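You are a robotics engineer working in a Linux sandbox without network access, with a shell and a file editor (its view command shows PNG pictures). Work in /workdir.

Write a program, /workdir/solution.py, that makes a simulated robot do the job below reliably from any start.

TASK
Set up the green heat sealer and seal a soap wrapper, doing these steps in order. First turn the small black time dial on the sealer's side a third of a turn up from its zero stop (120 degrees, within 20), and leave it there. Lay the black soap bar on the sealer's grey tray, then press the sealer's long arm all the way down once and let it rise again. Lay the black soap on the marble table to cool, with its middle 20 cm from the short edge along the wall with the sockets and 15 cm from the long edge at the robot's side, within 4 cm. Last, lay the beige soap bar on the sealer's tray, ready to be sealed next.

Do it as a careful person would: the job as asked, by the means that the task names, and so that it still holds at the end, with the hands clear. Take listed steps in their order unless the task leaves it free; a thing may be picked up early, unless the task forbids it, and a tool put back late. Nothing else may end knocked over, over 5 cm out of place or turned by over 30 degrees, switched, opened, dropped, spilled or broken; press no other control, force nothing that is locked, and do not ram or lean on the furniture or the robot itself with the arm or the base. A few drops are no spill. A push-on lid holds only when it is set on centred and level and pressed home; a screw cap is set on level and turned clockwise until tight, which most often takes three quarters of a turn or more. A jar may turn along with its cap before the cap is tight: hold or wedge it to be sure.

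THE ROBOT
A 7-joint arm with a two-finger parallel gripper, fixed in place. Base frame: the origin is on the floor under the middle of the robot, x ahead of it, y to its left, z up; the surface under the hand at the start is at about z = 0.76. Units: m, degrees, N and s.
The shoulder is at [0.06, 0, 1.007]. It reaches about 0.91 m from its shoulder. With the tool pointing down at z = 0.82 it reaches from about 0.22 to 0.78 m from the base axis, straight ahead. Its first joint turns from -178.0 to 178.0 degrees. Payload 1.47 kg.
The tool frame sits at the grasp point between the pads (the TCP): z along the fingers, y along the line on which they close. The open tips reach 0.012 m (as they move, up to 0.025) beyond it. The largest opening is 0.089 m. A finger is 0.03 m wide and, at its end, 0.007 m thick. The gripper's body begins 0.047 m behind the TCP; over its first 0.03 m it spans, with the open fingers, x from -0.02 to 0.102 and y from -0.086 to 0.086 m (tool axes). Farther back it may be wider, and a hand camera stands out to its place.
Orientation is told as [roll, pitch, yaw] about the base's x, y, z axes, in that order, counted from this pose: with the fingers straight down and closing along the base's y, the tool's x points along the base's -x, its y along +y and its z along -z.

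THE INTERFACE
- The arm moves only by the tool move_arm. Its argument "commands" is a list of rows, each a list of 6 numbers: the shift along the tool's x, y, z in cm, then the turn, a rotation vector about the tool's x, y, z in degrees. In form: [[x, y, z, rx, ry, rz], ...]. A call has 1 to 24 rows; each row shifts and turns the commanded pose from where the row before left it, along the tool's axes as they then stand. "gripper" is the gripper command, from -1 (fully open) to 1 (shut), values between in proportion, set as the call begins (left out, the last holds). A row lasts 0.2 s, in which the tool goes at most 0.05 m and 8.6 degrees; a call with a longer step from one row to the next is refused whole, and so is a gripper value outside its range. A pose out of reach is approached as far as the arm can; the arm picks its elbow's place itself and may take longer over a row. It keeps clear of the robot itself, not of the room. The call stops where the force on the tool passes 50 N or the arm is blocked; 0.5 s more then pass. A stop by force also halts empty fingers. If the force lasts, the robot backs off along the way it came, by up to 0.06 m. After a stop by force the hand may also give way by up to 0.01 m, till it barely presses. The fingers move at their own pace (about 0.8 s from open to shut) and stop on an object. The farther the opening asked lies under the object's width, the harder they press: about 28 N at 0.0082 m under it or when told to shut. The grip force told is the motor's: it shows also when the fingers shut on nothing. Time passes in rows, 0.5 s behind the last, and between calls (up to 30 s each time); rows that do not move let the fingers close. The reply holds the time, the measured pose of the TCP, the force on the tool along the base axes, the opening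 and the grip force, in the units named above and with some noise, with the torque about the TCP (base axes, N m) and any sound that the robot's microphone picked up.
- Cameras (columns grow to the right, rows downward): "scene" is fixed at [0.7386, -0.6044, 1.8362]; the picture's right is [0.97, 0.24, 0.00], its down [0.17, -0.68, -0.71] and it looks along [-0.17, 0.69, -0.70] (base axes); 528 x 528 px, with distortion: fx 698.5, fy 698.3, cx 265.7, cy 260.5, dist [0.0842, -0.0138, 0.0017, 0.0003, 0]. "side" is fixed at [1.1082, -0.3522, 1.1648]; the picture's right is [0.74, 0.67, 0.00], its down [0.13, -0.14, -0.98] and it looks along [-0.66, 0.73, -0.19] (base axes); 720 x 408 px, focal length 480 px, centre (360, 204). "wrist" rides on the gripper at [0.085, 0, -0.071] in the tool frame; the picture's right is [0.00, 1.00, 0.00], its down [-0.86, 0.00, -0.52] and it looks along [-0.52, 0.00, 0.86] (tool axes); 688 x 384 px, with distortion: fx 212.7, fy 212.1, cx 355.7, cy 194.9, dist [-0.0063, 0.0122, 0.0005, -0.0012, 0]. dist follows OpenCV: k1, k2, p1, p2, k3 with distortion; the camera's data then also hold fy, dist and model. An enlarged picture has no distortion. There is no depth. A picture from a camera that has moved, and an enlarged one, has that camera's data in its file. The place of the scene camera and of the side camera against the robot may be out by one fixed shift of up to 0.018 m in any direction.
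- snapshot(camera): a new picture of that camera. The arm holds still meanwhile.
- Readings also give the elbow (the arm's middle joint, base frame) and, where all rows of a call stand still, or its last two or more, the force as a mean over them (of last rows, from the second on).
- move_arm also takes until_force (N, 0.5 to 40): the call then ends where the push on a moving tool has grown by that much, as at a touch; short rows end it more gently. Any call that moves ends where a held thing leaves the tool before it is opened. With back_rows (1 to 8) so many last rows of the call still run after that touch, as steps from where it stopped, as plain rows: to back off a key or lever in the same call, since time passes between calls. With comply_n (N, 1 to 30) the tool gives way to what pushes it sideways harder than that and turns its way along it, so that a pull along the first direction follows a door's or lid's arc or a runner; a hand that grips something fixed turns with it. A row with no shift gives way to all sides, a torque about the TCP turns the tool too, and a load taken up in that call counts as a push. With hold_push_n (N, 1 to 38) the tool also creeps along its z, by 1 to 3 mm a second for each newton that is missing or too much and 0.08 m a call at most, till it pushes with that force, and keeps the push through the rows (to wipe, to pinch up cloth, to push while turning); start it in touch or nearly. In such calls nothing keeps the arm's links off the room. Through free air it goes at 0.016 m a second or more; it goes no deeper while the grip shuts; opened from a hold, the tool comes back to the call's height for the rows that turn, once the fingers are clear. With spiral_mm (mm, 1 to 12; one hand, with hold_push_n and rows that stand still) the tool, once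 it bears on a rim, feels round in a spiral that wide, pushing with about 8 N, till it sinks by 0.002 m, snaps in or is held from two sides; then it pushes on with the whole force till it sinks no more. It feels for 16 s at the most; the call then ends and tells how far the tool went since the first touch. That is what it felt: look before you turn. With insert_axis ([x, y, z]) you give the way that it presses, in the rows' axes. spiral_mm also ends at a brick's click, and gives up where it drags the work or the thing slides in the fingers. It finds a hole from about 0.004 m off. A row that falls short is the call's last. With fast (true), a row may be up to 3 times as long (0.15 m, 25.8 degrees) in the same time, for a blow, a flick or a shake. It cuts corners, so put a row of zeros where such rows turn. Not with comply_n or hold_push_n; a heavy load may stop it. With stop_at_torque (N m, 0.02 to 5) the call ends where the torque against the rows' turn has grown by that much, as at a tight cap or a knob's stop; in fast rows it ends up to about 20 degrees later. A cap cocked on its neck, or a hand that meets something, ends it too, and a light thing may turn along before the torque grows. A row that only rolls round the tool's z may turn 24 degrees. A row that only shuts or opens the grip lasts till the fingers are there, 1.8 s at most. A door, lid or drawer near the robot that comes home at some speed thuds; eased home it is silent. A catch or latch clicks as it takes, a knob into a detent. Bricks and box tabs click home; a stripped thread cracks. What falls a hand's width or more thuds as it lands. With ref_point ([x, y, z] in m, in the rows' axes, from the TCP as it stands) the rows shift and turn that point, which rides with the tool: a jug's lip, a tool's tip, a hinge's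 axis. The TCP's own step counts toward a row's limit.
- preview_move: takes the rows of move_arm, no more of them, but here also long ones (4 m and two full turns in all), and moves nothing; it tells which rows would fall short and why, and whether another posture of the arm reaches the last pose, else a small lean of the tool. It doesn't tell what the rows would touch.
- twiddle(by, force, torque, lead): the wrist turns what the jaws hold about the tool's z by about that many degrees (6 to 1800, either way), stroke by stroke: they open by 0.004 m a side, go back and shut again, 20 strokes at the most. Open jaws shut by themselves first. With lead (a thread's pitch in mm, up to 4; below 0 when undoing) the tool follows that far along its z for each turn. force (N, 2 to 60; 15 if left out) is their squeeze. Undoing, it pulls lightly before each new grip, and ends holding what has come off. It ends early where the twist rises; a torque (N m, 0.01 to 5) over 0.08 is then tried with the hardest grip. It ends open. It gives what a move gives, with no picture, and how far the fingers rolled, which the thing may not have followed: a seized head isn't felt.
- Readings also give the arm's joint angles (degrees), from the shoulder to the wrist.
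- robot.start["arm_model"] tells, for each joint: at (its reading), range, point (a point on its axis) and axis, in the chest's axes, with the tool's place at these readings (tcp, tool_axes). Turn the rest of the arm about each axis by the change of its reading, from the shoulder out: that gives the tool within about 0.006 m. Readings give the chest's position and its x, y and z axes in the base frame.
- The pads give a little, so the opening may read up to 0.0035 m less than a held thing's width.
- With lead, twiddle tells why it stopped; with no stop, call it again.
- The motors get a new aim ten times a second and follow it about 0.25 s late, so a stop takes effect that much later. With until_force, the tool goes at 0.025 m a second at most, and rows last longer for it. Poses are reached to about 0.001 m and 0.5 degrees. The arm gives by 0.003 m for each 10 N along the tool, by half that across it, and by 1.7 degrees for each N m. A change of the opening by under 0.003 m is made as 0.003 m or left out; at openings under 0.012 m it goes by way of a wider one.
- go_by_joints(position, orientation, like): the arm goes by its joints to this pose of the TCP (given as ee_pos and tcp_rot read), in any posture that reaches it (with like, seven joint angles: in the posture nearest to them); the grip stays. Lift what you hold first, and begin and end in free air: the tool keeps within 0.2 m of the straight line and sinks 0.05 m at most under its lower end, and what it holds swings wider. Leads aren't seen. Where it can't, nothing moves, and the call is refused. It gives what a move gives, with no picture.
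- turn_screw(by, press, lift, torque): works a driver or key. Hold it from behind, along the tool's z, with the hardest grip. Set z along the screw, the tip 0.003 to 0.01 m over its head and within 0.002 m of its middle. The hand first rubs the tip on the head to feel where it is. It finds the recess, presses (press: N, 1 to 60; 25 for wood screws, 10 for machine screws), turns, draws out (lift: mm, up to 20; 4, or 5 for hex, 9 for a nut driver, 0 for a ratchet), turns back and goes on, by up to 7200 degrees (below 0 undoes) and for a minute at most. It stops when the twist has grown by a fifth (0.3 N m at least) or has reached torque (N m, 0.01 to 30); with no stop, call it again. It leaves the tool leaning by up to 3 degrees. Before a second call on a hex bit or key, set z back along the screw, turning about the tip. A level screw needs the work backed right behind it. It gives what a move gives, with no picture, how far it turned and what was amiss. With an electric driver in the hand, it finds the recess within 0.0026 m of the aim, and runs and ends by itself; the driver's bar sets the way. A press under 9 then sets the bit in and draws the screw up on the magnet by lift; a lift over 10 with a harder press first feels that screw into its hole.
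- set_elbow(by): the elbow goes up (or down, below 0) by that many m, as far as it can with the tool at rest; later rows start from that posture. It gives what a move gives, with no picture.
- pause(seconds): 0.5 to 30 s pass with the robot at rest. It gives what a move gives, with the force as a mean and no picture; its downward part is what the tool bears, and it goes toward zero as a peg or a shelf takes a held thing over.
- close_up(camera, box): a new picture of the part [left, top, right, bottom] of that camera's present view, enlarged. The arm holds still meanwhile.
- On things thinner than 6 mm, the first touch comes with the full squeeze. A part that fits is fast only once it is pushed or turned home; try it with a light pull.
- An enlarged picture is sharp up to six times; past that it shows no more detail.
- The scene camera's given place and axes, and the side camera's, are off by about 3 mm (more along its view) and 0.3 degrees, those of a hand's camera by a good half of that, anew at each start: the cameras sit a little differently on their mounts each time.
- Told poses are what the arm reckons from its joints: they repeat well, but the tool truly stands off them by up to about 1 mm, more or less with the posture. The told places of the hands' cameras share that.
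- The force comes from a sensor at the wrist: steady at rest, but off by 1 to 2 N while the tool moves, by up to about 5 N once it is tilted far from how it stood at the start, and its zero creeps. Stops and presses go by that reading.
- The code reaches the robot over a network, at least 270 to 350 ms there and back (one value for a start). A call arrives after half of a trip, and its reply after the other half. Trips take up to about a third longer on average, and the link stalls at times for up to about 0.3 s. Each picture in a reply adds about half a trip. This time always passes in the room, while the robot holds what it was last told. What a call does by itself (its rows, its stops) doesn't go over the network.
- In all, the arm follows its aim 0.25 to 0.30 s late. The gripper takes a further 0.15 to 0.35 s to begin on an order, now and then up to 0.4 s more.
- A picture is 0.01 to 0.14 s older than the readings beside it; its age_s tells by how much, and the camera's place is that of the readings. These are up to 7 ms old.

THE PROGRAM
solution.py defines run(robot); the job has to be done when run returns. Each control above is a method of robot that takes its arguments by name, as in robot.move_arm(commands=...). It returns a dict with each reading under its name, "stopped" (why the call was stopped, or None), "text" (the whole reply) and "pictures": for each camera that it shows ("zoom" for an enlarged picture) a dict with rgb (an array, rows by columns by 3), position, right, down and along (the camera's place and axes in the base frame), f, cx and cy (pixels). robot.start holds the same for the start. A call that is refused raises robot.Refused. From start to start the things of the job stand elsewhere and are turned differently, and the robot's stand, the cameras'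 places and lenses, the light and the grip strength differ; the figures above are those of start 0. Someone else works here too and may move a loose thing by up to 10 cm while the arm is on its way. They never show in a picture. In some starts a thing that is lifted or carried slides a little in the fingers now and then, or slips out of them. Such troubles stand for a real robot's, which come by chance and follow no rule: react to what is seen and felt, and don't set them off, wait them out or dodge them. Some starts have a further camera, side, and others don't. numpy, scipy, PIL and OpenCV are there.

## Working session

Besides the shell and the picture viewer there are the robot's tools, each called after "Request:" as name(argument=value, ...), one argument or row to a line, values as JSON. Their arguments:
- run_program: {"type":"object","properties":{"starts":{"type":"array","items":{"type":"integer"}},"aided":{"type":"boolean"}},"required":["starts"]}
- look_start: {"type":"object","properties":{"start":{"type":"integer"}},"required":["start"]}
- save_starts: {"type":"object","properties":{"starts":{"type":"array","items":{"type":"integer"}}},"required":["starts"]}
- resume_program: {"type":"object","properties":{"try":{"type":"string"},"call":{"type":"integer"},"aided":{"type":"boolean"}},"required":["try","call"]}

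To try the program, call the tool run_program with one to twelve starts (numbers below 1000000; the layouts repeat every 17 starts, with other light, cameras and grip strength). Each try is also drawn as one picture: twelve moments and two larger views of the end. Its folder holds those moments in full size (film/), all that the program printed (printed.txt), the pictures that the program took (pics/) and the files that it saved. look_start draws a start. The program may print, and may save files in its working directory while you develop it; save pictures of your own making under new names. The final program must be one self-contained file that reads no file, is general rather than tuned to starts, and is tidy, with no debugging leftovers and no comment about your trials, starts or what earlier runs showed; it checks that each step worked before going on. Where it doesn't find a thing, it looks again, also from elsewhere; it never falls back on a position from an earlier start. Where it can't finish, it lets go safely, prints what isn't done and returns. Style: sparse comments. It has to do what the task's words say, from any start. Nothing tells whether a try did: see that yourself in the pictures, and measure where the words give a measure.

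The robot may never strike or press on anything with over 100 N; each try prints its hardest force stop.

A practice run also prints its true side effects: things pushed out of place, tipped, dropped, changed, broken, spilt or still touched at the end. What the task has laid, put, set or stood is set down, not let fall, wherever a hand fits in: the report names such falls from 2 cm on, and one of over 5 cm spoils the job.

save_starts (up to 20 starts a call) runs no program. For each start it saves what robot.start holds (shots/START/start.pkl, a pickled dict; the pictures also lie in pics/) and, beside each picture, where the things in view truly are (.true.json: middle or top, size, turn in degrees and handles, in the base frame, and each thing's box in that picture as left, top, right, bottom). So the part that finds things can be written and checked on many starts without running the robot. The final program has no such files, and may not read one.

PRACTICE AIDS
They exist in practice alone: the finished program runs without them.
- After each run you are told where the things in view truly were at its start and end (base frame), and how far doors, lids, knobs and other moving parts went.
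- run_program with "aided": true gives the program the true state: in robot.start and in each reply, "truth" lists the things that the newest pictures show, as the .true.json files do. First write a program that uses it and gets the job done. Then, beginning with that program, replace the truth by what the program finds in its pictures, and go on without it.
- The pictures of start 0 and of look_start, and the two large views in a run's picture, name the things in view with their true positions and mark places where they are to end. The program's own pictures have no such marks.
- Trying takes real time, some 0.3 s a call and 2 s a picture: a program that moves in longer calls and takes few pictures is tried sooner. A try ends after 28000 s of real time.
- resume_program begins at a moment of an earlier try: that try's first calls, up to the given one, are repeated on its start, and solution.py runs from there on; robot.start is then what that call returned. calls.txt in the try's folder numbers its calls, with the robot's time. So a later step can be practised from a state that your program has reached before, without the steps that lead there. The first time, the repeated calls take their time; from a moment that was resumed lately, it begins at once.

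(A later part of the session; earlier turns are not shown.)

```bash
cd /workdir && cat src/a_geometry.py src/b_vision.py
```

```text
"""Set the heat sealer's dial, seal the black soap, lay it out to cool and load the beige one."""
from dataclasses import dataclass, replace
from functools import lru_cache
from itertools import product

import cv2
import numpy as np
from scipy.optimize import minimize
from scipy.spatial.transform import Rotation

TABLE_Z = 0.76
DIAL_TURN = 120.0
COOL_FROM_WALL_EDGE, COOL_FROM_NEAR_EDGE, COOL_TOLERANCE = 0.20, 0.15, 0.04

WALL_GAP, PLUG_DEPTH, CLUTTER_HEIGHT = 0.022, 0.038, 0.035

SOAP = np.array([0.080, 0.055, 0.024])
BAND = 0.040
COLOURS = ("black", "beige")

# The sealer's own frame: origin in the middle of the dial's label, x from the hinge
# to the handle, y into the housing, z up.
DIAL_HEIGHT, LABEL_HALF, KNOB_RADIUS, KNOB_LENGTH = 0.030, 0.020, 0.011, 0.015
ROUNDING = 0.0035
HINGE = np.array([-0.035, 0.040, 0.055])
POINTER_AT_ZERO = -120.0
LEVER_RAISED, HANDLE_REACH, HANDLE_TOP = 22.0, 0.245, 0.031
TRAY_LO, TRAY_HI = np.array([0.060, -0.154, -0.030]), np.array([0.210, 0.028, 0.028])

UPPER_ARM, FOREARM, FOREARM_CRANK, WRIST_OFFSET, HAND_LENGTH = 0.298, 0.351, 12.75, 0.076, 0.247
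MAX_OPENING, FINGER_HALF = 0.089, 0.015
TILTS = (-25, -12, 0, 10, 18, 26, 35, 45)
HOVER, CARRY_HEIGHT, EASY_BEND = 0.10, 0.035, 22.0
AMPLE, TIGHT_PLACING, TIGHT_GRASPING = 0.022, 0.008, 0.003
OPEN_TABLE = np.array([0.27, -0.28, 0.0])  # from the table's corner

X, Y, Z = np.eye(3)
FLIP, TOOL_AT_ZERO = np.diag([1.0, -1.0, -1.0]), np.diag([-1.0, 1.0, -1.0])
SIGNS = np.array(list(product((-1.0, 1.0), repeat=3)))


class Unfinished(Exception):
    pass


# ---------------------------------------------------------------- geometry

def turn(axis, degrees):
    return Rotation.from_rotvec(np.asarray(axis) * np.radians(degrees)).as_matrix()


def wrap(degrees, period=360.0):
    return (degrees + period / 2) % period - period / 2


def unit(v):
    return v / np.linalg.norm(v)


def bearing(v):
    return float(np.degrees(np.arctan2(v[1], v[0])))


@dataclass
class Pose:
    p: np.ndarray
    R: np.ndarray

    def __call__(self, points):
        return np.asarray(points, float) @ self.R.T + self.p

    def __matmul__(self, other):
        return replace(other, p=self(other.p), R=self.R @ other.R)

    def inverse(self):
        return Pose(-self.R.T @ self.p, self.R.T)

    def shifted(self, by):
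        return replace(self, p=self.p + by)

    def angle_to(self, other):
        return np.degrees(Rotation.from_matrix(self.R.T @ other.R).magnitude())


@dataclass
class Box(Pose):
    half: np.ndarray

    def corners(self):
        return self(SIGNS * self.half)

    def distance(self, points):
        d = np.abs((points - self.p) @ self.R) - self.half
        return np.linalg.norm(np.maximum(d, 0), axis=-1) + np.minimum(d.max(-1), 0)

    def grown(self, by):
        return replace(self, half=self.half + by)

    def samples(self, spacing=0.014):
        grid = [np.linspace(-h, h, int(np.ceil(2 * h / spacing)) + 1) for h in self.half]
        points = np.array(list(product(*grid)))
        return self(points[np.isclose(np.abs(points), self.half).sum(1) >= 2])


def level(p, yaw=0.0):
    return Pose(np.array(p, float), turn(Z, yaw))


def box(lo, hi):
    lo, hi = np.array(lo, float), np.array(hi, float)
    return Box((lo + hi) / 2, np.eye(3), np.abs(hi - lo) / 2)


def hand(p, heading, tilt=0.0, lean=0.0):
    """Tool pose with the camera side toward `heading` and the fingers tilted that way."""
    R = Rotation.from_euler("ZYX", [heading, -tilt, lean], degrees=True).as_matrix()
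    return Pose(np.array(p, float), R @ FLIP)


def line(start, end, step):
    count = int(np.linalg.norm(end.p - start.p) / step) + 1
    return [end.shifted((start.p - end.p) * k / count) for k in range(count - 1, -1, -1)]


def fingertip(opening):
    """How far the tips reach beyond the TCP: the fingers swing on links."""
    return np.sqrt(0.055 ** 2 - (opening / 2 - 0.009) ** 2) - 0.030


def by_tip_edge(pose):
    """Tool pose with the lower edge of the shut, tilted fingertips where the TCP was."""
    return pose @ Pose(np.array([FINGER_HALF, 0, -fingertip(0)]), np.eye(3))


def finger_boxes(opening):
    tip, gap = fingertip(opening), opening / 2
    parts = [box([-0.022, -0.052, -0.077], [0.022, 0.052, -0.045])]
    for s in (-1, 1):
        parts += [box([-FINGER_HALF, s * gap, tip - 0.04], [FINGER_HALF, s * (gap + 0.007), tip]),
                  box([-0.008, s * gap, tip - 0.04], [0.008, s * (gap + 0.013), tip - 0.014]),
                  box([-0.013, s * gap, tip - 0.055], [0.013, s * (gap + 0.024), tip - 0.038]),
                  box([-0.010, s * 0.01, -0.085], [0.010, s * (gap + 0.045), tip - 0.053])]
    return parts


HAND_BACK = [box([-0.038, -0.050, -0.150], [0.038, 0.050, -0.077]),
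             box([-0.045, -0.045, -0.290], [0.045, 0.045, -0.150]),
             box([-0.066, -0.020, -0.125], [-0.035, 0.020, -0.075]),
             box([0.072, -0.014, -0.096], [0.104, 0.014, -0.060]),
             box([0.038, -0.005, -0.125], [0.075, 0.005, -0.085])]


def lever_frame(angle):
    return Pose(HINGE, turn(-Y, angle))


@lru_cache(maxsize=None)
def sealer_boxes(angle=LEVER_RAISED):
    lever = lever_frame(angle)
    return {"housing": box([-0.055, 0, -0.025], [0.265, 0.080, 0.025]),
            "label": box([-LABEL_HALF, -0.001, -LABEL_HALF], [LABEL_HALF, 0, LABEL_HALF]),
            "sticker": box([0.205, -0.001, -0.012], [0.259, 0, 0.012]),
            "knob": box([-KNOB_RADIUS, -KNOB_LENGTH, -KNOB_RADIUS], [KNOB_RADIUS, 0, KNOB_RADIUS]),
            "strip": box([0.025, 0.030, 0.025], [0.245, 0.050, 0.032]),
            "tray": box([*TRAY_LO[:2], 0.025], TRAY_HI),
            "cheeks": box([-0.056, 0.007, 0.021], [-0.013, 0.073, 0.073]),
            "pressure bar": lever @ box([0.06, -0.008, -0.023], [0.28, 0.008, -0.012]),
            "lever": lever @ box([-0.018, -0.021, -0.012], [0.302, 0.021, 0.009]),
            "handle": lever @ box([0.225, -0.026, 0.014], [0.295, 0.026, HANDLE_TOP])}


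# ------------------------------------------------------------------ vision

class Picture:
    """A wrist picture in log colours (brightness, red over green, green over blue)."""

    def __init__(self, data, tool, opening):
        self.eye = np.array(data["position"], float)
        self.axes = np.array([data["right"], data["down"], data["along"]], float)
        self.focal = np.array([data["f"], data.get("fy", data["f"])], float)
        self.centre = np.array([data["cx"], data["cy"]], float)
        self.dist = np.zeros(5) if data.get("dist") is None else np.array(data["dist"], float)
        log = np.log(cv2.GaussianBlur(np.asarray(data["rgb"], np.float32), (0, 0), 0.7) + 4)
        self.colours = np.dstack([log.mean(2), log[..., 0] - log[..., 1], log[..., 1] - log[..., 2]])
        self.size = np.array(log.shape[1::-1])
        self.open_view = np.full(log.shape[:2], 255, np.uint8)
        for part in finger_boxes(opening):
            fill(self.open_view, self.project((tool @ part.grown(0.003)).corners()), 0)

    def project(self, points):
        c = (np.asarray(points) - self.eye) @ self.axes.T
        x, y = np.moveaxis(c[..., :2] / np.maximum(c[..., 2:], 1e-3), -1, 0)
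        k1, k2, p1, p2, k3 = self.dist
        r2 = np.minimum(x * x + y * y, 4.0)
        gain = 1 + r2 * (k1 + r2 * (k2 + r2 * k3))
        skew = np.clip([x * y, x * x, y * y], -4, 4)
        x = x * gain + 2 * p1 * skew[0] + p2 * (r2 + 2 * skew[1])
        y = y * gain + 2 * p2 * skew[0] + p1 * (r2 + 2 * skew[2])
        return np.clip(np.stack([x, y], -1) * self.focal + self.centre, -2e4, 2e4)


class Sheet:
    """A picture resampled on the x-y plane of a frame."""

    def __init__(self, picture, frame, size, step):
        self.eye, self.frame, self.step = picture.eye, frame, step
        self.middle = np.round(np.array(size) / step / 2)
        u, v = np.meshgrid(*[np.arange(-m, m + 1) * step for m in self.middle])
        self.points = frame(np.dstack([u, v, 0 * u]))
        pixels = picture.project(self.points).astype(np.float32)
        self.colours = cv2.remap(picture.colours, pixels, None, cv2.INTER_LINEAR,
                                 borderMode=cv2.BORDER_REPLICATE)
        self.seen = cv2.remap(picture.open_view, pixels, None, cv2.INTER_NEAREST) > 0

    @classmethod
    def facing(cls, picture, point, size, step):
        normal = unit(point - picture.eye)
        u = unit(np.cross(picture.axes[1] + 0.3 * picture.axes[0], normal))
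        frame = Pose(point, np.column_stack([u, np.cross(normal, u), normal]))
        return cls(picture, frame, (size, size), step)

    def pixels(self, points):
        eye = (self.eye - self.frame.p) @ self.frame.R
        rays = (points - self.eye) @ self.frame.R
        scale = np.abs(eye[2]) / np.maximum(-np.sign(eye[2]) * rays[:, 2:], 1e-3)
        return np.clip((eye[:2] + rays[:, :2] * scale) / self.step + self.middle, -2e4, 2e4)

    def paint(self, shapes):
        """Class map of convex shapes, given as (class, points) from back to front."""
        classes = np.zeros(self.seen.shape, np.uint8)
        for value, points in shapes:
            fill(classes, self.pixels(points), value)
        return classes


def fill(image, pixels, value):
    hull = cv2.convexHull(np.round(pixels * 16).astype(np.int32))
    cv2.fillConvexPoly(image, hull, value, cv2.LINE_8, 4)


def ramp(values, zero, one):
    return np.clip((values - zero) / (one - zero), 0, 1)


def maximise(score, start, steps):
    start, steps = np.array(start, float), np.array(steps, float)
    for scale in (1.0, 0.3):
        simplex = np.vstack([np.zeros(len(start)), scale * np.eye(len(start))])
        best = minimize(lambda d: -score(start + d * steps), simplex[0], method="Nelder-Mead",
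                        options={"initial_simplex": simplex, "xatol": 0.02, "fatol": 1e-4})
        start = start + best.x * steps
    return start, -best.fun


def overlap(mask, evidence, seen):
    """Soft intersection over union of a painted mask and a map of evidence from 0 to 1."""
    mask = mask & seen
    common = evidence[mask].sum()
    return common / (np.count_nonzero(mask) + evidence[seen].sum() - common + 1e-6)


def marble_colour(picture, point):
    sheet = Sheet(picture, level(point), (0.25, 0.45), 0.005)
    return np.median(sheet.colours[sheet.seen], axis=0)


def greenness(sheet, marble):
    light, red, yellow = np.moveaxis(sheet.colours - marble, -1, 0)
    return ramp(red, -0.10, -0.22) * ramp(light, -2.0, -1.6) * ramp(yellow, -0.22, -0.16)


def sealer_match(sheet, evidence, sealer, angle=LEVER_RAISED):
    shapes = [(1, sealer(part.grown(-ROUNDING).corners())) if name in ("housing", "cheeks", "lever")
              else (0, sealer(part.corners())) for name, part in sealer_boxes(angle).items()]
    return overlap(sheet.paint(shapes) > 0, evidence, sheet.seen)


def find_sealer(picture, marble, guess=None):
    """Fit the sealer's outline to the green in a picture; returns its frame and the match."""
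    middle = np.array([0.09, 0.04, 0.05])
    if guess is None:
        wide = Sheet(picture, level([0.6, 0, TABLE_Z + DIAL_HEIGHT + middle[2]]), (1.2, 1.8), 0.005)
        green = ((greenness(wide, marble) > 0.5) & wide.seen).astype(np.uint8)
        count, blobs, stats, _ = cv2.connectedComponentsWithStats(green)
        if count < 2:
            return None, 0.0
        spot = wide.points[blobs == 1 + np.argmax(stats[1:, cv2.CC_STAT_AREA])].mean(0)
        yaws = range(-180, 180, 30)
    else:
        spot, yaws = guess(middle), [bearing(guess.R[:, 0])]
    sheet = Sheet.facing(picture, spot, 0.6, 0.004 if guess is None else 0.002)
    evidence = greenness(sheet, marble)

    def frame(v):
        return level([v[0], v[1], spot[2]], v[2]) @ level(-middle)

    def score(v):
        return sealer_match(sheet, evidence, frame(v))

    starts = sorted(([*spot[:2], yaw] for yaw in yaws), key=score)[-4:]
    v, match = max((maximise(score, s, [0.02, 0.02, 10]) for s in starts), key=lambda r: r[1])
    return frame(v), match


def lever_angle(picture, marble, sealer):
    sheet = Sheet.facing(picture, sealer([0.1, 0.04, 0.07]), 0.6, 0.002)
    evidence = greenness(sheet, marble)
    return max(range(0, 28), key=lambda angle: sealer_match(sheet, evidence, sealer, angle))


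def knob_outline():
    rings = ((KNOB_RADIUS, 0.0005), (KNOB_RADIUS, KNOB_LENGTH - 0.0035), (KNOB_RADIUS - 0.0015, KNOB_LENGTH))
    return np.array([turn(Y, a) @ [0, -depth, radius] for radius, depth in rings for a in range(0, 360, 10)])


def find_dial(picture, marble, sealer):
    """Refine the sealer's place on the dial's white label and black knob."""
    label = np.array([[x, -0.0005, z] for x in (-LABEL_HALF, LABEL_HALF) for z in (-LABEL_HALF, LABEL_HALF)])
    knob = knob_outline()
    housing = sealer_boxes()["housing"].corners()
    match = 0.0
    for size, step, stride in ((0.10, 0.0008, 0.005), (0.06, 0.00025, 0.001)):
        sheet = Sheet.facing(picture, sealer.p, size, step)
        green = greenness(sheet, marble)
        light = sheet.colours[..., 0] - np.median(sheet.colours[..., 0][green >= green.max() / 2])
        white, black = ramp(light, 0.0, 0.4) * (1 - green), ramp(light, -0.2, -0.55) * (1 - green)
        evidence = np.stack([np.full_like(green, 0.45), green, white, black]) * sheet.seen
        rows, columns = np.indices(green.shape)

        def frame(v, base=sealer):
            return base.shifted(sheet.frame.R @ v)

        def score(v):
            at = frame(v)
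            classes = sheet.paint([(1, at(housing)), (2, at(label)), (3, at(knob))])
            return evidence[classes, rows, columns].sum() / (sheet.seen.sum() + 1)

        v, _ = maximise(score, [0, 0, 0], [stride, stride, 2 * stride])
        sealer = frame(v)
        classes = sheet.paint([(2, sealer(label)), (3, sealer(knob))])
        match = min(e[(classes == k) & sheet.seen].sum() / np.count_nonzero(classes == k)
                    for k, e in ((2, white), (3, black)))
    return sealer, match


def read_pointer(picture, sealer):
    """The white mark's angle, clockwise from straight up, or None."""
    face = sealer @ Pose(np.array([0, -KNOB_LENGTH, 0]), np.column_stack([X, Z, -Y]))
    sheet = Sheet(picture, face, (0.03, 0.03), 0.0002)
    u, v = np.moveaxis(face.inverse()(sheet.points)[..., :2], -1, 0)
    disc = np.hypot(u, v) < 0.8 * KNOB_RADIUS
    light = sheet.colours[..., 0]
    mark = disc & (light > np.median(light[disc]) + 0.6)
    count, blobs, stats, _ = cv2.connectedComponentsWithStats(mark.astype(np.uint8))
    if count < 2:
        return None
    mark = blobs == 1 + np.argmax(stats[1:, cv2.CC_STAT_AREA])
    if not 8e-6 < mark.sum() * sheet.step ** 2 < 4e-5:
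        return None
    spots = np.array([v[mark], u[mark]])
    axis = np.linalg.eigh(np.cov(spots))[1][:, 1]
    return bearing(axis * np.sign(axis @ spots.mean(1)))


def find_corner(picture, sealer):
    """Frame at the table's corner, x along the wall and y toward it, from the two edges; or None."""
    def near_edge(yaw):
        sheet = Sheet(picture, level(sealer([-0.35, -0.25, -DIAL_HEIGHT]), yaw), (0.5, 0.8), 0.002)
        light, seen = sheet.colours[..., 0], sheet.seen
        rise = ramp(light[:, 4:] - light[:, :-4], 0.2, 0.8) * (seen[:, 4:] & seen[:, :-4])
        lengths = cv2.GaussianBlur(rise.sum(0)[None] * sheet.step, (7, 1), 0)[0]
        offset = (np.argmax(lengths) + 2 - sheet.middle[0]) * sheet.step
        return lengths @ lengths, lengths.max(), sheet.frame @ level([offset, 0, 0])

    yaw = bearing(sealer.R[:, 0])
    for spread in (np.arange(-15, 16, 1.5), np.arange(-1, 1.1, 0.25)):
        yaw = max(yaw + spread, key=lambda a: near_edge(a)[0])
    _, length, edge = near_edge(yaw)

    # The marble is brighter and warmer than the gap behind it.
    sheet = Sheet(picture, edge @ level([0.15, 0.37, 0]), (0.26, 0.36), 0.002)
    warmth = sheet.colours @ [1, 0, 2]
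    drops = np.median((warmth[:-5] - warmth[5:]) * (sheet.seen[:-5] & sheet.seen[5:]), axis=1)
    if length < 0.22 or drops.max() < 0.15:
        return None
    return sheet.frame @ level([-0.15, (np.argmax(drops) + 2.5 - sheet.middle[1]) * sheet.step, 0])


def soapness(sheet, marble, colour):
    """Evidence from 0 to 1 for the soap's bare ends, against their surroundings."""
    light, red, yellow = np.moveaxis(sheet.colours - marble, -1, 0)
    if colour == "black":
        ground = np.clip(np.median(light[sheet.seen]), -1.2, 0) if sheet.seen.any() else 0.0
        kernel = np.ones((2 * round(0.03 / sheet.step) + 1,) * 2, np.uint8)
        dip = cv2.morphologyEx(np.minimum(light, ground + 0.1), cv2.MORPH_BLACKHAT, kernel) / (1 + 0.3 * ground)
        return ramp(dip, 0.35, 0.85) * ramp(np.abs(red), 0.2, 0.12) * sheet.seen
    tint = yellow - np.maximum(red, 0)
    plain = sheet.seen & (np.abs(tint) < 0.05) & (np.abs(red) < 0.11)
    reach = 0.05 / sheet.step
    size = (2 * round(reach) + 1,) * 2
    around = cv2.blur(tint * plain, size) / (cv2.blur(plain.astype(np.float32), size) + 0.05)
    return ramp(tint - around, 0.025, 0.075) * ramp(np.abs(red), 0.11, 0.07) * ramp(light, -1.2, -0.9) * sheet.seen


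def soap_spots(sheet, evidence, count):
    """The likeliest (place, yaw) of two bare ends with a paper band between them."""
    best, best_yaw = np.full(evidence.shape, -1.0, np.float32), np.zeros(evidence.shape)
    middle = round(0.03 / sheet.step)
    for yaw in range(0, 180, 15):
        R = turn(Z, yaw)[:2, :2] / sheet.step
        kernel = np.zeros((2 * middle + 1,) * 2, np.float32)
        fill(kernel, SIGNS[::2, :2] * [0.007, 0.022] @ R.T + middle, 1)
        ends = cv2.filter2D(evidence.astype(np.float32), -1, kernel / kernel.sum())

        def at(x, y):
            return np.roll(ends, -np.round(R @ [x, y]).astype(int)[::-1], (0, 1))

        beside = sum(at(x, y) for x in (-0.03, 0.03) for y in (-0.056, 0.056)) / 4
        score = np.minimum(at(0.03, 0), at(-0.03, 0)) - ends - 0.5 * beside
        best_yaw[score > best] = yaw
        best = np.maximum(best, score)
    spots = []
    while len(spots) < count and best.max() > 0.15:
        row, column = np.unravel_index(np.argmax(best), best.shape)
        spots.append((sheet.points[row, column], best_yaw[row, column] + bearing(sheet.frame.R[:, 0])))
        cv2.circle(best, (int(column), int(row)), round(0.04 / sheet.step), -1, -1)
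    return spots


def rounded(lo, hi, radius=0.003):
    part = box(lo, hi)
    return np.vstack([part(SIGNS * (part.half - radius * (1 - axis))) for axis in (X, Y, Z)])


PAPER, ENDS = 1, (2, 3)
SOAP_SLABS = [(ENDS[0], rounded(-SOAP / 2, [-BAND / 2, *SOAP[1:] / 2])),
              (ENDS[1], rounded([BAND / 2, *-SOAP[1:] / 2], SOAP / 2)),
              (PAPER, box([-BAND / 2, *-SOAP[1:] / 2], [BAND / 2, *SOAP[1:] / 2]).corners())]


def widened(mask, cells):
    return cv2.dilate(mask.astype(np.uint8), np.ones((2 * cells + 1,) * 2, np.uint8)) > 0


def painted_soap(sheet, pose):
    slabs = [(kind, pose(points)) for kind, points in SOAP_SLABS]
    return sheet.paint(sorted(slabs, key=lambda slab: -np.linalg.norm(slab[1].mean(0) - sheet.eye)))


def resting(p, R, floor):
    """A bar with its lowest corner on the floor."""
    return Box(np.array([*p[:2], floor + np.abs(R[2]) @ SOAP / 2]), R, SOAP / 2)


class SoapView:
    """The surroundings of a spot in one or more pictures, to try poses of a bar against."""

    def __init__(self, pictures, marble, colour, spot, covers=()):
        self.colour, self.sheets = colour, [Sheet.facing(picture, spot, 0.17, 0.001) for picture in pictures]
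        self.evidence = np.vstack([soapness(sheet, marble, colour) for sheet in self.sheets])
        self.light = np.vstack([sheet.colours[..., 0] for sheet in self.sheets])
        self.seen = np.vstack([sheet.seen for sheet in self.sheets])
        covered = np.vstack([sheet.paint([(1, cover.corners()) for cover in covers]) for sheet in self.sheets])
        self.valid = self.seen & (covered == 0)

    def painted(self, pose):
        return np.vstack([painted_soap(sheet, pose) for sheet in self.sheets])

    def without_shadows(self, classes):
        """The evidence less what is clearly lighter than the black end next to it."""
        evidence = self.evidence.copy()
        for end in ENDS if self.colour == "black" else ():
            inside, near = (classes == end) & (self.evidence > 0.5) & self.valid, widened(classes == end, 15)
            if inside.any():
                lighter = self.light[near] - np.percentile(self.light[inside], TONE[2])
                evidence[near] = self.evidence[near] * ramp(lighter, TONE[0], TONE[1])
        return evidence

    def fit(self, guess, floor, tipping=False):
        def pose(v):
            spin = Rotation.from_euler("zyx"[:len(v) - 2], v[2:], degrees=True).as_matrix().reshape(3, 3)
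            return resting(guess.p[:2] + v[:2], spin @ guess.R, floor)

        classes, steps = self.painted(guess), [0.006, 0.006, 8] + [10, 10] * tipping
        evidence, near = self.without_shadows(classes), self.valid & widened(classes, NEAR)
        v, _ = maximise(lambda v: overlap(self.painted(pose(v)) > PAPER, evidence, near), np.zeros(len(steps)), steps)
        return pose(v)

    def explained(self, pose):
        classes = self.painted(pose)
        return (self.without_shadows(classes) - NEUTRAL)[(classes > PAPER) & self.valid].sum()

    def match(self, pose):
        """How well a pose fits, from 0 to 1."""
        whole = self.painted(pose)
        classes, evidence = whole * self.valid, self.without_shadows(whole)
        bare, paper = classes > PAPER, classes == PAPER
        ends = [evidence[classes == end] for end in ENDS]
        if not (paper.any() and bare.any()) or any(end.sum() < ENDMIN * end.size for end in ends):
            return 0.0
        shown = np.count_nonzero(whole * self.seen) / np.count_nonzero(whole)
        contrast = np.median(self.light[paper]) - np.median(self.light[bare])
        banded = ramp(contrast, 0.3, 0.6) if self.colour == "black" else ramp(contrast, -0.3, -0.1)
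        return overlap(bare, evidence, self.valid & widened(whole, 6)) * ramp(shown, 0.6, 0.9) * banded

    def printed(self, pose):
        """Bare marble between two dark things looks like the band, but has no print on it."""
        inner = ~widened((self.painted(pose) != PAPER) | ~self.valid, 6)
        ink = cv2.morphologyEx(self.light, cv2.MORPH_BLACKHAT, np.ones((11, 11), np.uint8))[inner]
        return ramp(np.percentile(ink, 85), 0.012, 0.028) if ink.size else 0.0


TONE, NEAR, NEUTRAL, ENDMIN = (0.45, 0.2, 70), 20, 0.35, 0.24


def floors(sealer):
    return sealer.p[2] - DIAL_HEIGHT, sealer.p[2] + TRAY_HI[2]


def over_tray(sealer, p):
    local = sealer.inverse()(p)[..., :2]
    return np.all((local > TRAY_LO[:2]) & (local < TRAY_HI[:2]), axis=-1)


def covers(sealer, soap):
    """The knob, which is as black as the soap, and the tray if the bar is lower than that."""
    low = soap.corners()[:, 2].max() < floors(sealer)[1] + 0.003
    return [sealer @ sealer_boxes()[name].grown(0.002) for name in (("knob", "tray") if low else ("knob",))]


def find_soap(picture, marble, colour, sealer, known=None):
    """The best match for a bar lying face up on the table or the tray, or lying as it is known to."""
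    table, tray = floors(sealer)
    found = (None, 0.0)
    for middle, floor, size in (([0.52, 0.05], table, (0.8, 1.0)), (sealer((TRAY_LO + TRAY_HI) / 2), tray, (0.26, 0.26))):
        sheet = Sheet(picture, level([*middle[:2], floor + SOAP[2]]), size, 0.002)
        for spot, yaw in soap_spots(sheet, soapness(sheet, marble, colour), 2):
            if over_tray(sealer, spot) == (floor == tray):
                guess = resting(spot, turn(Z, yaw), floor)
                view = SoapView([picture], marble, colour, guess.p)
                soap = view.fit(guess, floor)
                trust = 0.7 + 0.3 * view.printed(soap) if colour == "black" else 1.0
                found = max(found, (soap, view.match(soap) * trust), key=lambda r: r[1])
    if known and found[1] < 0.72:
        view = SoapView([picture], marble, colour, known.p, covers(sealer, known))
        soap = view.fit(known, known.corners()[:, 2].min())
        if np.linalg.norm(soap.p - known.p) < 0.012:
            found = max(found, (soap, view.match(soap)), key=lambda r: r[1])
    return found


STANCES = [(np.eye(3), False), (turn(X, 90), False), (turn(Y, 90), False),
           (turn(X, 45), True), (turn(Y, 55), True), (turn(Y, 20), True)]


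def likely_poses(pictures, marble, colour, sealer, place):
    """For each stance, where its outline slid over the pictures covers the most evidence."""
    sheets = [Sheet.facing(picture, place, 0.34, 0.002) for picture in pictures]
    gains = [np.float32(sheet.seen * (soapness(sheet, marble, colour) - NEUTRAL)) for sheet in sheets]
    grid = place + np.array(list(product(np.arange(-0.12, 0.121, 0.004), np.arange(-0.12, 0.121, 0.004), [0])))
    grid[:, 2] = np.where(over_tray(sealer, grid), *floors(sealer)[::-1])

    def best_place(R):
        spots, total = grid + resting(place, R, 0).p[2] * Z, 0
        for sheet, gain in zip(sheets, gains):
            classes = painted_soap(sheet, Pose(place, R))[50:-50, 50:-50]
            scores = (cv2.filter2D(gain, -1, np.float32(classes > PAPER), borderType=cv2.BORDER_CONSTANT)
                      - cv2.filter2D(np.maximum(gain, 0), -1, np.float32(classes == PAPER)))
            total = total + cv2.remap(scores, np.float32(sheet.pixels(spots))[None], None, cv2.INTER_LINEAR)[0]
        return total.max(), Box(spots[np.argmax(total)], R, SOAP / 2)

    return [(max((best_place(turn(Z, yaw) @ stance) for yaw in range(0, 360 if leaning else 180, 15)),
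                 key=lambda r: r[0])[1], leaning) for stance, leaning in STANCES]


def search_soap(pictures, marble, colour, sealer, place):
    """The best match near a place for a bar that may have fallen any way up, as (box, match)."""
    fits = []
    for guess, leaning in likely_poses(pictures, marble, colour, sealer, place):
        view = SoapView(pictures, marble, colour, guess.p, covers(sealer, guess))
        soap = view.fit(guess, guess.corners()[:, 2].min(), leaning)
        match = view.match(soap)
        fits.append((view.explained(soap) * match ** POWER * (LEAN if leaning else 1), soap, match))
    DEBUG[:] = fits
    return max(fits, key=lambda r: r[0])[1:]


POWER, LEAN, DEBUG = 1.0, 0.8, []


class Relief:
    """Whatever a mask on a sheet shows, taken to stand out of that plane by a given height."""

    def __init__(self, sheet, mask, height):
        self.sheet, self.height = sheet, height
        mask = cv2.morphologyEx((mask & sheet.seen).astype(np.uint8), cv2.MORPH_OPEN, np.ones((2, 2), np.uint8))
        mask = cv2.morphologyEx(mask, cv2.MORPH_CLOSE, np.ones((9, 9), np.uint8))
        self.gaps = np.minimum(cv2.distanceTransform(1 - mask, cv2.DIST_L2, 3) * sheet.step, 1.0)

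    def distance(self, points):
        local = self.sheet.frame.inverse()(points)
        cells = np.round(local[:, :2] / self.sheet.step + self.sheet.middle).astype(int)
        inside = np.clip(cells, 0, 2 * self.sheet.middle.astype(int))
        gaps = self.gaps[inside[:, 1], inside[:, 0]] + np.linalg.norm(cells - inside, axis=1) * self.sheet.step
        return np.hypot(gaps, np.maximum(local[:, 2] - self.height, 0))


def find_clutter(picture, marble, corner, known):
    """Things on the table other than the known boxes."""
    sheet = Sheet(picture, corner @ level([0.36, -0.41, 0]), (0.70, 0.80), 0.003)
    light, red, yellow = np.moveaxis(cv2.blur(sheet.colours - marble, (2, 2)), -1, 0)
    texture = cv2.morphologyEx(light, cv2.MORPH_GRADIENT, np.ones((3, 3), np.uint8))
    odd = (np.hypot(red, yellow) > 0.1) | (texture > 0.3)
    explained = sheet.paint([(1, part.grown(0.008).corners()) for part in known]) > 0
    return Relief(sheet, odd & ~explained, CLUTTER_HEIGHT)


def find_plugs(picture, corner):
    """Dark plugs and cords on the wall."""
    wall = corner @ Pose(np.array([0.35, WALL_GAP, 0.17]), np.column_stack([X, Z, -Y]))
    sheet = Sheet(picture, wall, (0.70, 0.28), 0.003)
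    dip = cv2.morphologyEx(sheet.colours[..., 0], cv2.MORPH_BLACKHAT, np.ones((35, 35), np.uint8))
    return Relief(sheet, dip > 0.6, PLUG_DEPTH)
```

```bash
cd /workdir && cat src/c_arm.py src/d_plan.py
```

```text
# --------------------------------------------------------------------- arm

def grip_command(opening):
    return float(np.clip(1 - 2 * opening / MAX_OPENING, -1, 1))


class Arm:
    """Moves the tool through lists of poses and keeps the latest readings."""

    def __init__(self, robot):
        self.robot = robot
        self.shoulder = np.add(robot.start["chest position"], robot.start["arm_model"]["point"][1])
        self.note(robot.start)

    def note(self, reply):
        R = Rotation.from_euler("xyz", reply["tcp_rot"], degrees=True).as_matrix()
        self.pose = Pose(np.array(reply["ee_pos"], float), R @ TOOL_AT_ZERO)
        self.opening, self.joints = reply["grip_width"], reply["joint angles"]
        self.force = np.array(reply.get("mean force", reply["ft_force"]), float)
        return not reply["stopped"]

    def azimuth(self, p):
        return bearing(p - self.shoulder)

    def twist(self, pose):
        """The hand's heading counted from the arm's direction: roughly the last joint's angle."""
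        return wrap(bearing(pose.R[:, 1]) + 90 - self.azimuth(pose.p))

    def span_and_bend(self, pose):
        """With the elbow up: the wrist's distance from the shoulder and the fingers' angle under the forearm."""
        fingers = pose.R[:, 2]
        wrist = pose.p - HAND_LENGTH * fingers - self.shoulder
        outward = unit(wrist * [1, 1, 0])
        wrist -= WRIST_OFFSET * unit(outward - (outward @ fingers) * fingers)
        span = np.linalg.norm(wrist)
        cosine = np.clip((span ** 2 + FOREARM ** 2 - UPPER_ARM ** 2) / (2 * span * FOREARM), -1, 1)
        forearm = bearing([wrist @ outward, wrist[2]]) - np.degrees(np.arccos(cosine)) - FOREARM_CRANK
        return span, forearm - bearing([fingers @ outward, fingers[2]])

    def bend(self, pose):
        return self.span_and_bend(pose)[1]

    def reaches(self, pose):
        """Within reach and clear of the straight wrist, where the joints wind themselves up."""
        span, bend = self.span_and_bend(pose)
        return 0.17 < span < 0.63 and bend > 8 and abs(self.twist(pose)) < 160

    def wound_up(self):
        return abs(self.joints[2]) > 55 or abs(self.joints[4]) > 100

    def swung(self, pose, p):
        """The pose taken to another place with its twist kept."""
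        return Pose(p, turn(Z, self.azimuth(p) - self.azimuth(pose.p)) @ pose.R)

    def between(self, a, b, step=0.035, degrees=7.0):
        """Poses from a to b that turn the way round which the last joint allows."""
        def angles(pose):
            heading, pitch, lean = Rotation.from_matrix(pose.R @ FLIP).as_euler("ZYX", degrees=True)
            azimuth = self.azimuth(pose.p)
            return np.array([azimuth + wrap(heading - azimuth), -pitch, lean])

        first, change = angles(a), angles(b) - angles(a)
        count = int(max(np.linalg.norm(b.p - a.p) / step, np.linalg.norm(change) / degrees)) + 1
        return [hand(a.p + (b.p - a.p) * k / count, *(first + change * k / count)) for k in range(1, count + 1)]

    def follow(self, poses, step=0.045, aimed=None, **options):
        """True if the tool came through without a stop and without falling short.

        `aimed` is the pose last commanded, to count from where a load holds the tool off it.
        """
        rows, places, at = [], [], aimed or self.pose
        for pose in poses:
            spin = Rotation.from_matrix(at.R.T @ pose.R).as_rotvec(degrees=True)
            count = int(max(np.linalg.norm(pose.p - at.p) / step, np.linalg.norm(spin) / 8.4)) + 1
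            for k in range(count):
                R = at.R @ Rotation.from_rotvec(spin * k / count, degrees=True).as_matrix()
                rows.append((np.r_[(pose.p - at.p) @ R * 100, spin] / count).tolist())
                places.append(at.p + (pose.p - at.p) * (k + 1) / count)
            at = pose
        for k in range(0, len(rows), 24):
            free = self.note(self.robot.move_arm(commands=rows[k:k + 24], **options))
            if not free or np.linalg.norm(self.pose.p - places[k:k + 24][-1]) > 0.008:
                return False
        return self.pose.angle_to(at) < 4

    def move(self, pose, step=0.035, **options):
        return self.follow(self.between(self.pose, pose, step), **options)

    def go_by_joints(self, pose):
        orientation = Rotation.from_matrix(pose.R @ TOOL_AT_ZERO).as_euler("xyz", degrees=True)
        elbow_up = [self.azimuth(pose.p), -20, 0, 110, 0, 75, -self.twist(pose)]
        try:
            return self.note(self.robot.go_by_joints(position=pose.p.tolist(), orientation=orientation.tolist(),
                                                     like=elbow_up))
        except self.robot.Refused:
            return self.move(pose)

    def grip(self, opening):
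        for _ in range(3):
            if self.note(self.robot.move_arm(commands=[[0] * 6], gripper=grip_command(opening))):
                break

    def steady_force(self, seconds=0.5):
        self.note(self.robot.pause(seconds=seconds))
        return self.force

    def picture(self):
        return Picture(self.robot.snapshot(camera="wrist")["pictures"]["wrist"], self.pose, self.opening)

    def close_up(self, picture, point, radius):
        half = radius * picture.focal / np.linalg.norm(point - picture.eye)
        middle = np.clip(picture.project(point), half, picture.size - half)
        frame = [int(v) for v in (*(middle - half), *(middle + half))]
        return Picture(self.robot.close_up(camera="wrist", box=frame)["pictures"]["zoom"], self.pose, self.opening)


# ---------------------------------------------------------------- planning

@dataclass
class Grasp(Pose):
    width: float
    opening: float


@lru_cache(maxsize=None)
def hand_points(millimetres):
    return np.vstack([part.samples() for part in finger_boxes(millimetres / 1000)]
                     + [part.grown(0.004).samples(0.02) for part in HAND_BACK])


def hand_shape(opening):
    return hand_points(round(opening * 1000))


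def release_opening(width):
    return min(width + 0.014, MAX_OPENING)


def other(colour):
    return COLOURS[1 - COLOURS.index(colour)]


def standing(soap):
    return abs(soap.R[2, 2]) < 0.93


def cheapest(options, further_cost):
    """Branch and bound over (cost, option) pairs; returns the best total and its option."""
    best, choice = np.inf, None
    for cost, option in sorted(options, key=lambda pair: pair[0]):
        if cost >= best:
            break
        total = cost + further_cost(option, best - cost)
        if total < best:
            best, choice = total, option
    return best, choice


class Workplace:
    """What has been seen of the table, and ways for the hand to move there without a bump."""

    def __init__(self, arm, picture, marble, sealer, corner):
        self.arm, self.marble, self.sealer, self.corner = arm, marble, sealer, corner
        self.soaps, self.expected, self.failed_grasps = {}, {}, []
        self.spot_soaps(picture, COLOURS)
        self.plugs = find_plugs(picture, corner)
        self.clutter = find_clutter(picture, marble, corner, self.boxes())

    def spot_sealer(self, picture):
        """The sealer as this picture shows it, or None; it replaces the known one if that has been moved."""
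        for guess in (self.sealer, None):
            sealer, match = find_sealer(picture, self.marble, guess)
            if match > 0.65:
                if np.linalg.norm(sealer.p - self.sealer.p) > 0.012 or sealer.angle_to(self.sealer) > 2.5:
                    self.sealer = sealer
                return sealer
        return None

    def spot_soaps(self, picture, colours):
        seen = {}
        for colour in colours:
            known = self.soaps.get(colour)
            soap, match = find_soap(picture, self.marble, colour, self.sealer, known)
            jumped = soap and known and np.linalg.norm(soap.p - known.p) > 0.12
            if match > (0.7 if jumped else 0.6):
                seen[colour] = self.soaps[colour] = soap
                self.expected[colour] = soap.p
        return seen

    def search(self, pictures, colour):
        self.spot_soaps(pictures[0], [other(colour)])
        place = np.array([*self.expected[colour][:2], self.sealer.p[2]])
        soap, match = search_soap(pictures, self.marble, colour, self.sealer, place)
        if match > 0.5:
            self.soaps[colour], self.expected[colour] = soap, soap.p

    def boxes(self, without=None):
        soaps = [soap for colour, soap in self.soaps.items() if colour != without]
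        return [self.sealer @ part for part in sealer_boxes().values()] + soaps

    def above_support(self, points):
        tray = self.sealer @ box(TRAY_LO, TRAY_HI)
        return min(points[:, 2].min() - self.corner.p[2], tray.distance(points).min())

    def wall_room(self, points):
        return WALL_GAP - self.corner.inverse()(points)[:, 1].max()

    def clearance(self, points, without):
        """Room to the sides, for a hand that works close over the table or the tray."""
        parts = dict(sealer_boxes(), tray=box(TRAY_LO, TRAY_HI - 0.018 * Z))
        local = self.sealer.inverse()(points)
        return min(self.wall_room(points),
                   self.plugs.distance(points).min(),
                   self.clutter.distance(points).min() + TIGHT_PLACING,
                   *(part.distance(local).min() for part in parts.values()),
                   *(soap.distance(points).min() for colour, soap in self.soaps.items() if colour != without))

    def crowding(self, pose, shape, without, least):
        """Cost of coming down to the pose and rising from it; infinite if that can't be done."""
        if not (self.arm.reaches(pose) and self.arm.reaches(pose.shifted(HOVER * Z))):
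            return np.inf
        points, room = pose(shape), AMPLE
        for height in np.linspace(0, HOVER, 4):
            room = min(room, self.clearance(points + height * Z, without))
            if room < least:
                return np.inf
        return 1 - room / AMPLE + max(EASY_BEND - self.arm.bend(pose), 0) / 40

    def grasps(self, soap):
        heights = soap.corners()[:, 2]
        tips = max(heights.min() + 0.004, heights.max() - 0.033)
        for axis, sign, tilt, shift in product((1, 0), (1, -1), TILTS, (0, -0.012, 0.012)):
            closing, width = sign * soap.R[:, axis], SOAP[axis]
            forward = unit(np.cross(Z, closing))
            R = np.column_stack([forward, closing, np.cross(forward, closing)]) @ turn(Y, tilt)
            p = soap.p + shift * forward - (fingertip(width) - 0.010) * R[:, 2]
            p[2] = tips - fingertip(width) * R[2, 2] + np.abs(R[2, :2]) @ [FINGER_HALF, width / 2 + 0.007]
            for opening in sorted({min(width + gap, MAX_OPENING) for gap in (0.011, 0.016, 0.022)}):
                grasp = Grasp(p, R, width, opening)
                cost = (((tilt - 18) / 40) ** 2 + ((width + 0.022 - opening) / 0.02) ** 2 + 25 * abs(shift)
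                        + 0.3 * (axis == 0) + abs(self.arm.twist(grasp)) / 1000)
                tried = sum(grasp.angle_to(old) < 15 and np.linalg.norm(p - old.p) < 0.01
                            for old in self.failed_grasps)
                yield cost + 0.6 * tried, grasp

    def grasp_crowding(self, colour, grasp):
        soap, shape = self.soaps[colour], hand_shape(grasp.opening)
        if self.above_support(grasp(hand_shape(grasp.width))) < 0.002 or soap.distance(grasp(shape)).min() < 0.003:
            return np.inf
        return self.crowding(grasp, shape, colour, TIGHT_GRASPING)

    def placing_crowding(self, colour, pose, held, width):
        if not self.arm.reaches(pose) or self.above_support(pose(hand_shape(width))) < 0.002:
            return np.inf
        shape = np.vstack([hand_shape(release_opening(width)), held.samples()])
        return self.crowding(pose, shape, colour, TIGHT_PLACING)

    def plan_placing(self, colour, grasp, held, spots):
        """The best (cost, tool pose) that lays the held bar flat on one of the (cost, place) spots."""
        flat = min((np.eye(3), FLIP), key=lambda R: (R @ held.R.T)[2, 2])
        options = []
        for (cost, spot), yaw in product(spots, range(0, 360, 15)):
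            pose = Pose(spot + SOAP[2] / 2 * Z, turn(Z, yaw) @ flat) @ held.inverse()
            options.append((cost + abs(self.arm.twist(pose) - self.arm.twist(grasp)) / 1500, pose))
        return cheapest(options, lambda pose, _: self.placing_crowding(colour, pose, held, grasp.width))

    def liftable(self, colour):
        """Lying about flat, and neither under the tray's overhang nor close to the lever."""
        soap = self.soaps[colour]
        points = soap.samples() + 0.008 * Z
        by_lever = soap.p[2] > self.sealer(TRAY_HI)[2] and self.sealer.inverse()(points)[:, 1].max() > 0
        return not standing(soap) and not by_lever and self.clearance(points, colour) > 0.004

    def plan_grasp(self, colour, spots):
        soap, hopeless = self.soaps[colour], set()
        if not self.liftable(colour):
            return None

        def further_cost(grasp, budget):
            held = grasp.inverse() @ soap
            grip = (*np.round(held.p, 3), *np.round(np.abs(held.R[2]), 2))
            cost = np.inf if grip in hopeless else self.grasp_crowding(colour, grasp)
            if cost < budget:
                cost += self.plan_placing(colour, grasp, held, spots)[0]
                if cost == np.inf:
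                    hopeless.add(grip)
            return cost

        return cheapest(self.grasps(soap), further_cost)[1]

    def ways_out(self, colour):
        """(cost, shift) pairs that take a bar toward free room, a standing one best across its broad face."""
        soap, tray = self.soaps[colour], self.tray_spots()[0][1]
        points = soap.samples()
        fall, least = np.ptp(points[:, 2]) - SOAP[2], min(self.clearance(points, colour), 0.002) - 0.002
        for length, angle in product((0.04, 0.07), range(0, 360, 15)):
            way = turn(Z, angle) @ X
            end = soap.p + length * way
            if np.linalg.norm(end - tray) < 0.05 if soap.p[2] > tray[2] else self.corner.inverse()(end)[0] > 0.1:
                rooms = [self.clearance(points + d * way, colour) for d in np.linspace(0.008, length + fall, 5)]
                if min(rooms) > least:
                    yield -40 * np.minimum(rooms, 0.04).mean() - abs(way @ soap.R[:, 2]) / 2, length * way

    def plan_nudge(self, colour):
        """Where the shut fingertips come down, on a bar or behind a standing one, and their shift from there."""
        soap, shape, options = self.soaps[colour], hand_shape(0.0), []
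        corners = soap.corners()
        crest = corners[corners[:, 2] > corners[:, 2].max() - 0.012].mean(0) - 0.012 * Z
        hands = [(abs(heading) / 600 + tilt / 100, by_tip_edge(hand(crest, heading, tilt)))
                 for heading, tilt in product(range(-90, 91, 30), (12, 25, 40, 55))]
        across = [soap.R @ [x, y, 0] for x, y in product((-0.03, 0, 0.03), (-0.018, 0, 0.018))]
        for cost, shift in sorted(self.ways_out(colour), key=lambda pair: pair[0])[:8]:
            way = unit(shift)
            contacts = ([(0.0, -0.035 * way, True), (0.1, -0.05 * way, True), (0.8, 0 * way, False)] if standing(soap)
                        else [(12 * np.linalg.norm(offset - 0.012 * way), offset, False) for offset in across])
            options += [(cost + extra + more, (start.shifted(offset), shift + behind * 0.02 * way, behind))
                        for (extra, offset, behind), (more, start) in product(contacts, hands)]

        def further_cost(option, budget):
            start, shift, behind = option
            cost = np.inf if behind and soap.distance(start(shape)).min() < 0.006 else 0.0
            for pose in line(start.shifted(shift), start, 0.02)[::-1] + [start.shifted(shift)]:
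                if cost >= budget or self.above_support(pose(shape)) < 0.004:
                    return np.inf
                cost = max(cost, self.crowding(pose, shape, colour, TIGHT_GRASPING))
            return cost

        return cheapest(options, further_cost)[1]

    def route(self, goal, shape, margin, without=None):
        """Poses to the goal that rise over what is in the way and keep from sweeping along the wall."""
        start, boxes = self.arm.pose, self.boxes(without)
        poses = self.arm.between(start, goal, 0.028)
        far = np.linalg.norm((goal.p - start.p)[:2]) > 0.12 or start.angle_to(goal) > 30
        if far and min(self.wall_room(pose(shape)) for pose in poses) < PLUG_DEPTH + margin:
            hub = np.array([*self.corner(OPEN_TABLE)[:2], min(start.p[2], goal.p[2])])
            stops = [start, self.arm.swung(start, hub), self.arm.swung(goal, hub), goal]
            poses = [pose for a, b in zip(stops, stops[1:]) for pose in self.arm.between(a, b, 0.028)]

        def room(points):
            return min(self.above_support(points), *(part.distance(points).min() for part in boxes + [self.clutter]))

        ends = [(end.p, room(end(shape))) for end in (start, goal)]
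        bend = min(EASY_BEND, self.arm.bend(start), self.arm.bend(goal)) - 4
        heights = []
        for pose in poses:
            needed = min(margin, *(gap + 0.25 * np.linalg.norm(pose.p - p) for p, gap in ends)) - 0.002
            raised = (pose.shifted(h * Z) for h in np.arange(0, 0.3, 0.005))
            free = next((up for up in raised if room(up(shape)) >= needed and self.arm.bend(up) >= bend), None)
            if free is None:
                raise Unfinished("there is no free way for the hand")
            heights.append(free.p[2] - pose.p[2])
        lifts = [max(heights[max(k - 1, 0):k + 2]) for k in range(len(poses))]
        poses = [pose.shifted(lift * Z) for pose, lift in zip(poses, lifts)]

        # Straight up and straight down at the ends, with a halt so that the arm doesn't cut the corner.
        up = [start.shifted(max(poses[0].p[2] - start.p[2], 0) * Z)] * 2 if lifts[0] else []
        return up + poses + ([poses[-1], goal] if lifts[-1] else [])

    def tray_spots(self):
        return [(20 * abs(y + 0.06) + 10 * abs(x - 0.132), self.sealer([x, y, TRAY_HI[2]]))
                for x, y in product((0.132, 0.122), (-0.06, -0.066, -0.072))]

    def cooling_place(self):
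        return self.corner([COOL_FROM_NEAR_EDGE, -COOL_FROM_WALL_EDGE, 0])

    def cooling_spots(self):
        return [(0.0, self.cooling_place())] + [(0.45, self.cooling_place() + turn(Z, a) @ [0.012, 0, 0])
                                                for a in range(0, 360, 60)]

    def spare_spots(self):
        """Places on the open table, away from the cooling place, to put a bar down for a while."""
        spots = [self.corner(OPEN_TABLE + [x, y, 0]) for x, y in product((-0.06, 0), (0, -0.06, -0.12, -0.18))]
        return [(np.linalg.norm(spot - self.corner(OPEN_TABLE)), spot) for spot in spots
                if np.linalg.norm(spot - self.cooling_place()) > 0.14]

    def on_tray(self, soap):
        corners = self.sealer.inverse()(soap.corners())
        inside = np.all(corners[:, :2] > TRAY_LO[:2] + 0.005) and np.all(corners[:, :2] < [TRAY_HI[0] - 0.005, 0.015])
        return inside and abs(corners[:, 2].max() - TRAY_HI[2] - SOAP[2]) < 0.015

    def cooling(self, soap):
        return np.linalg.norm(soap.p - self.cooling_place() - SOAP[2] / 2 * Z) < 0.6 * COOL_TOLERANCE
```

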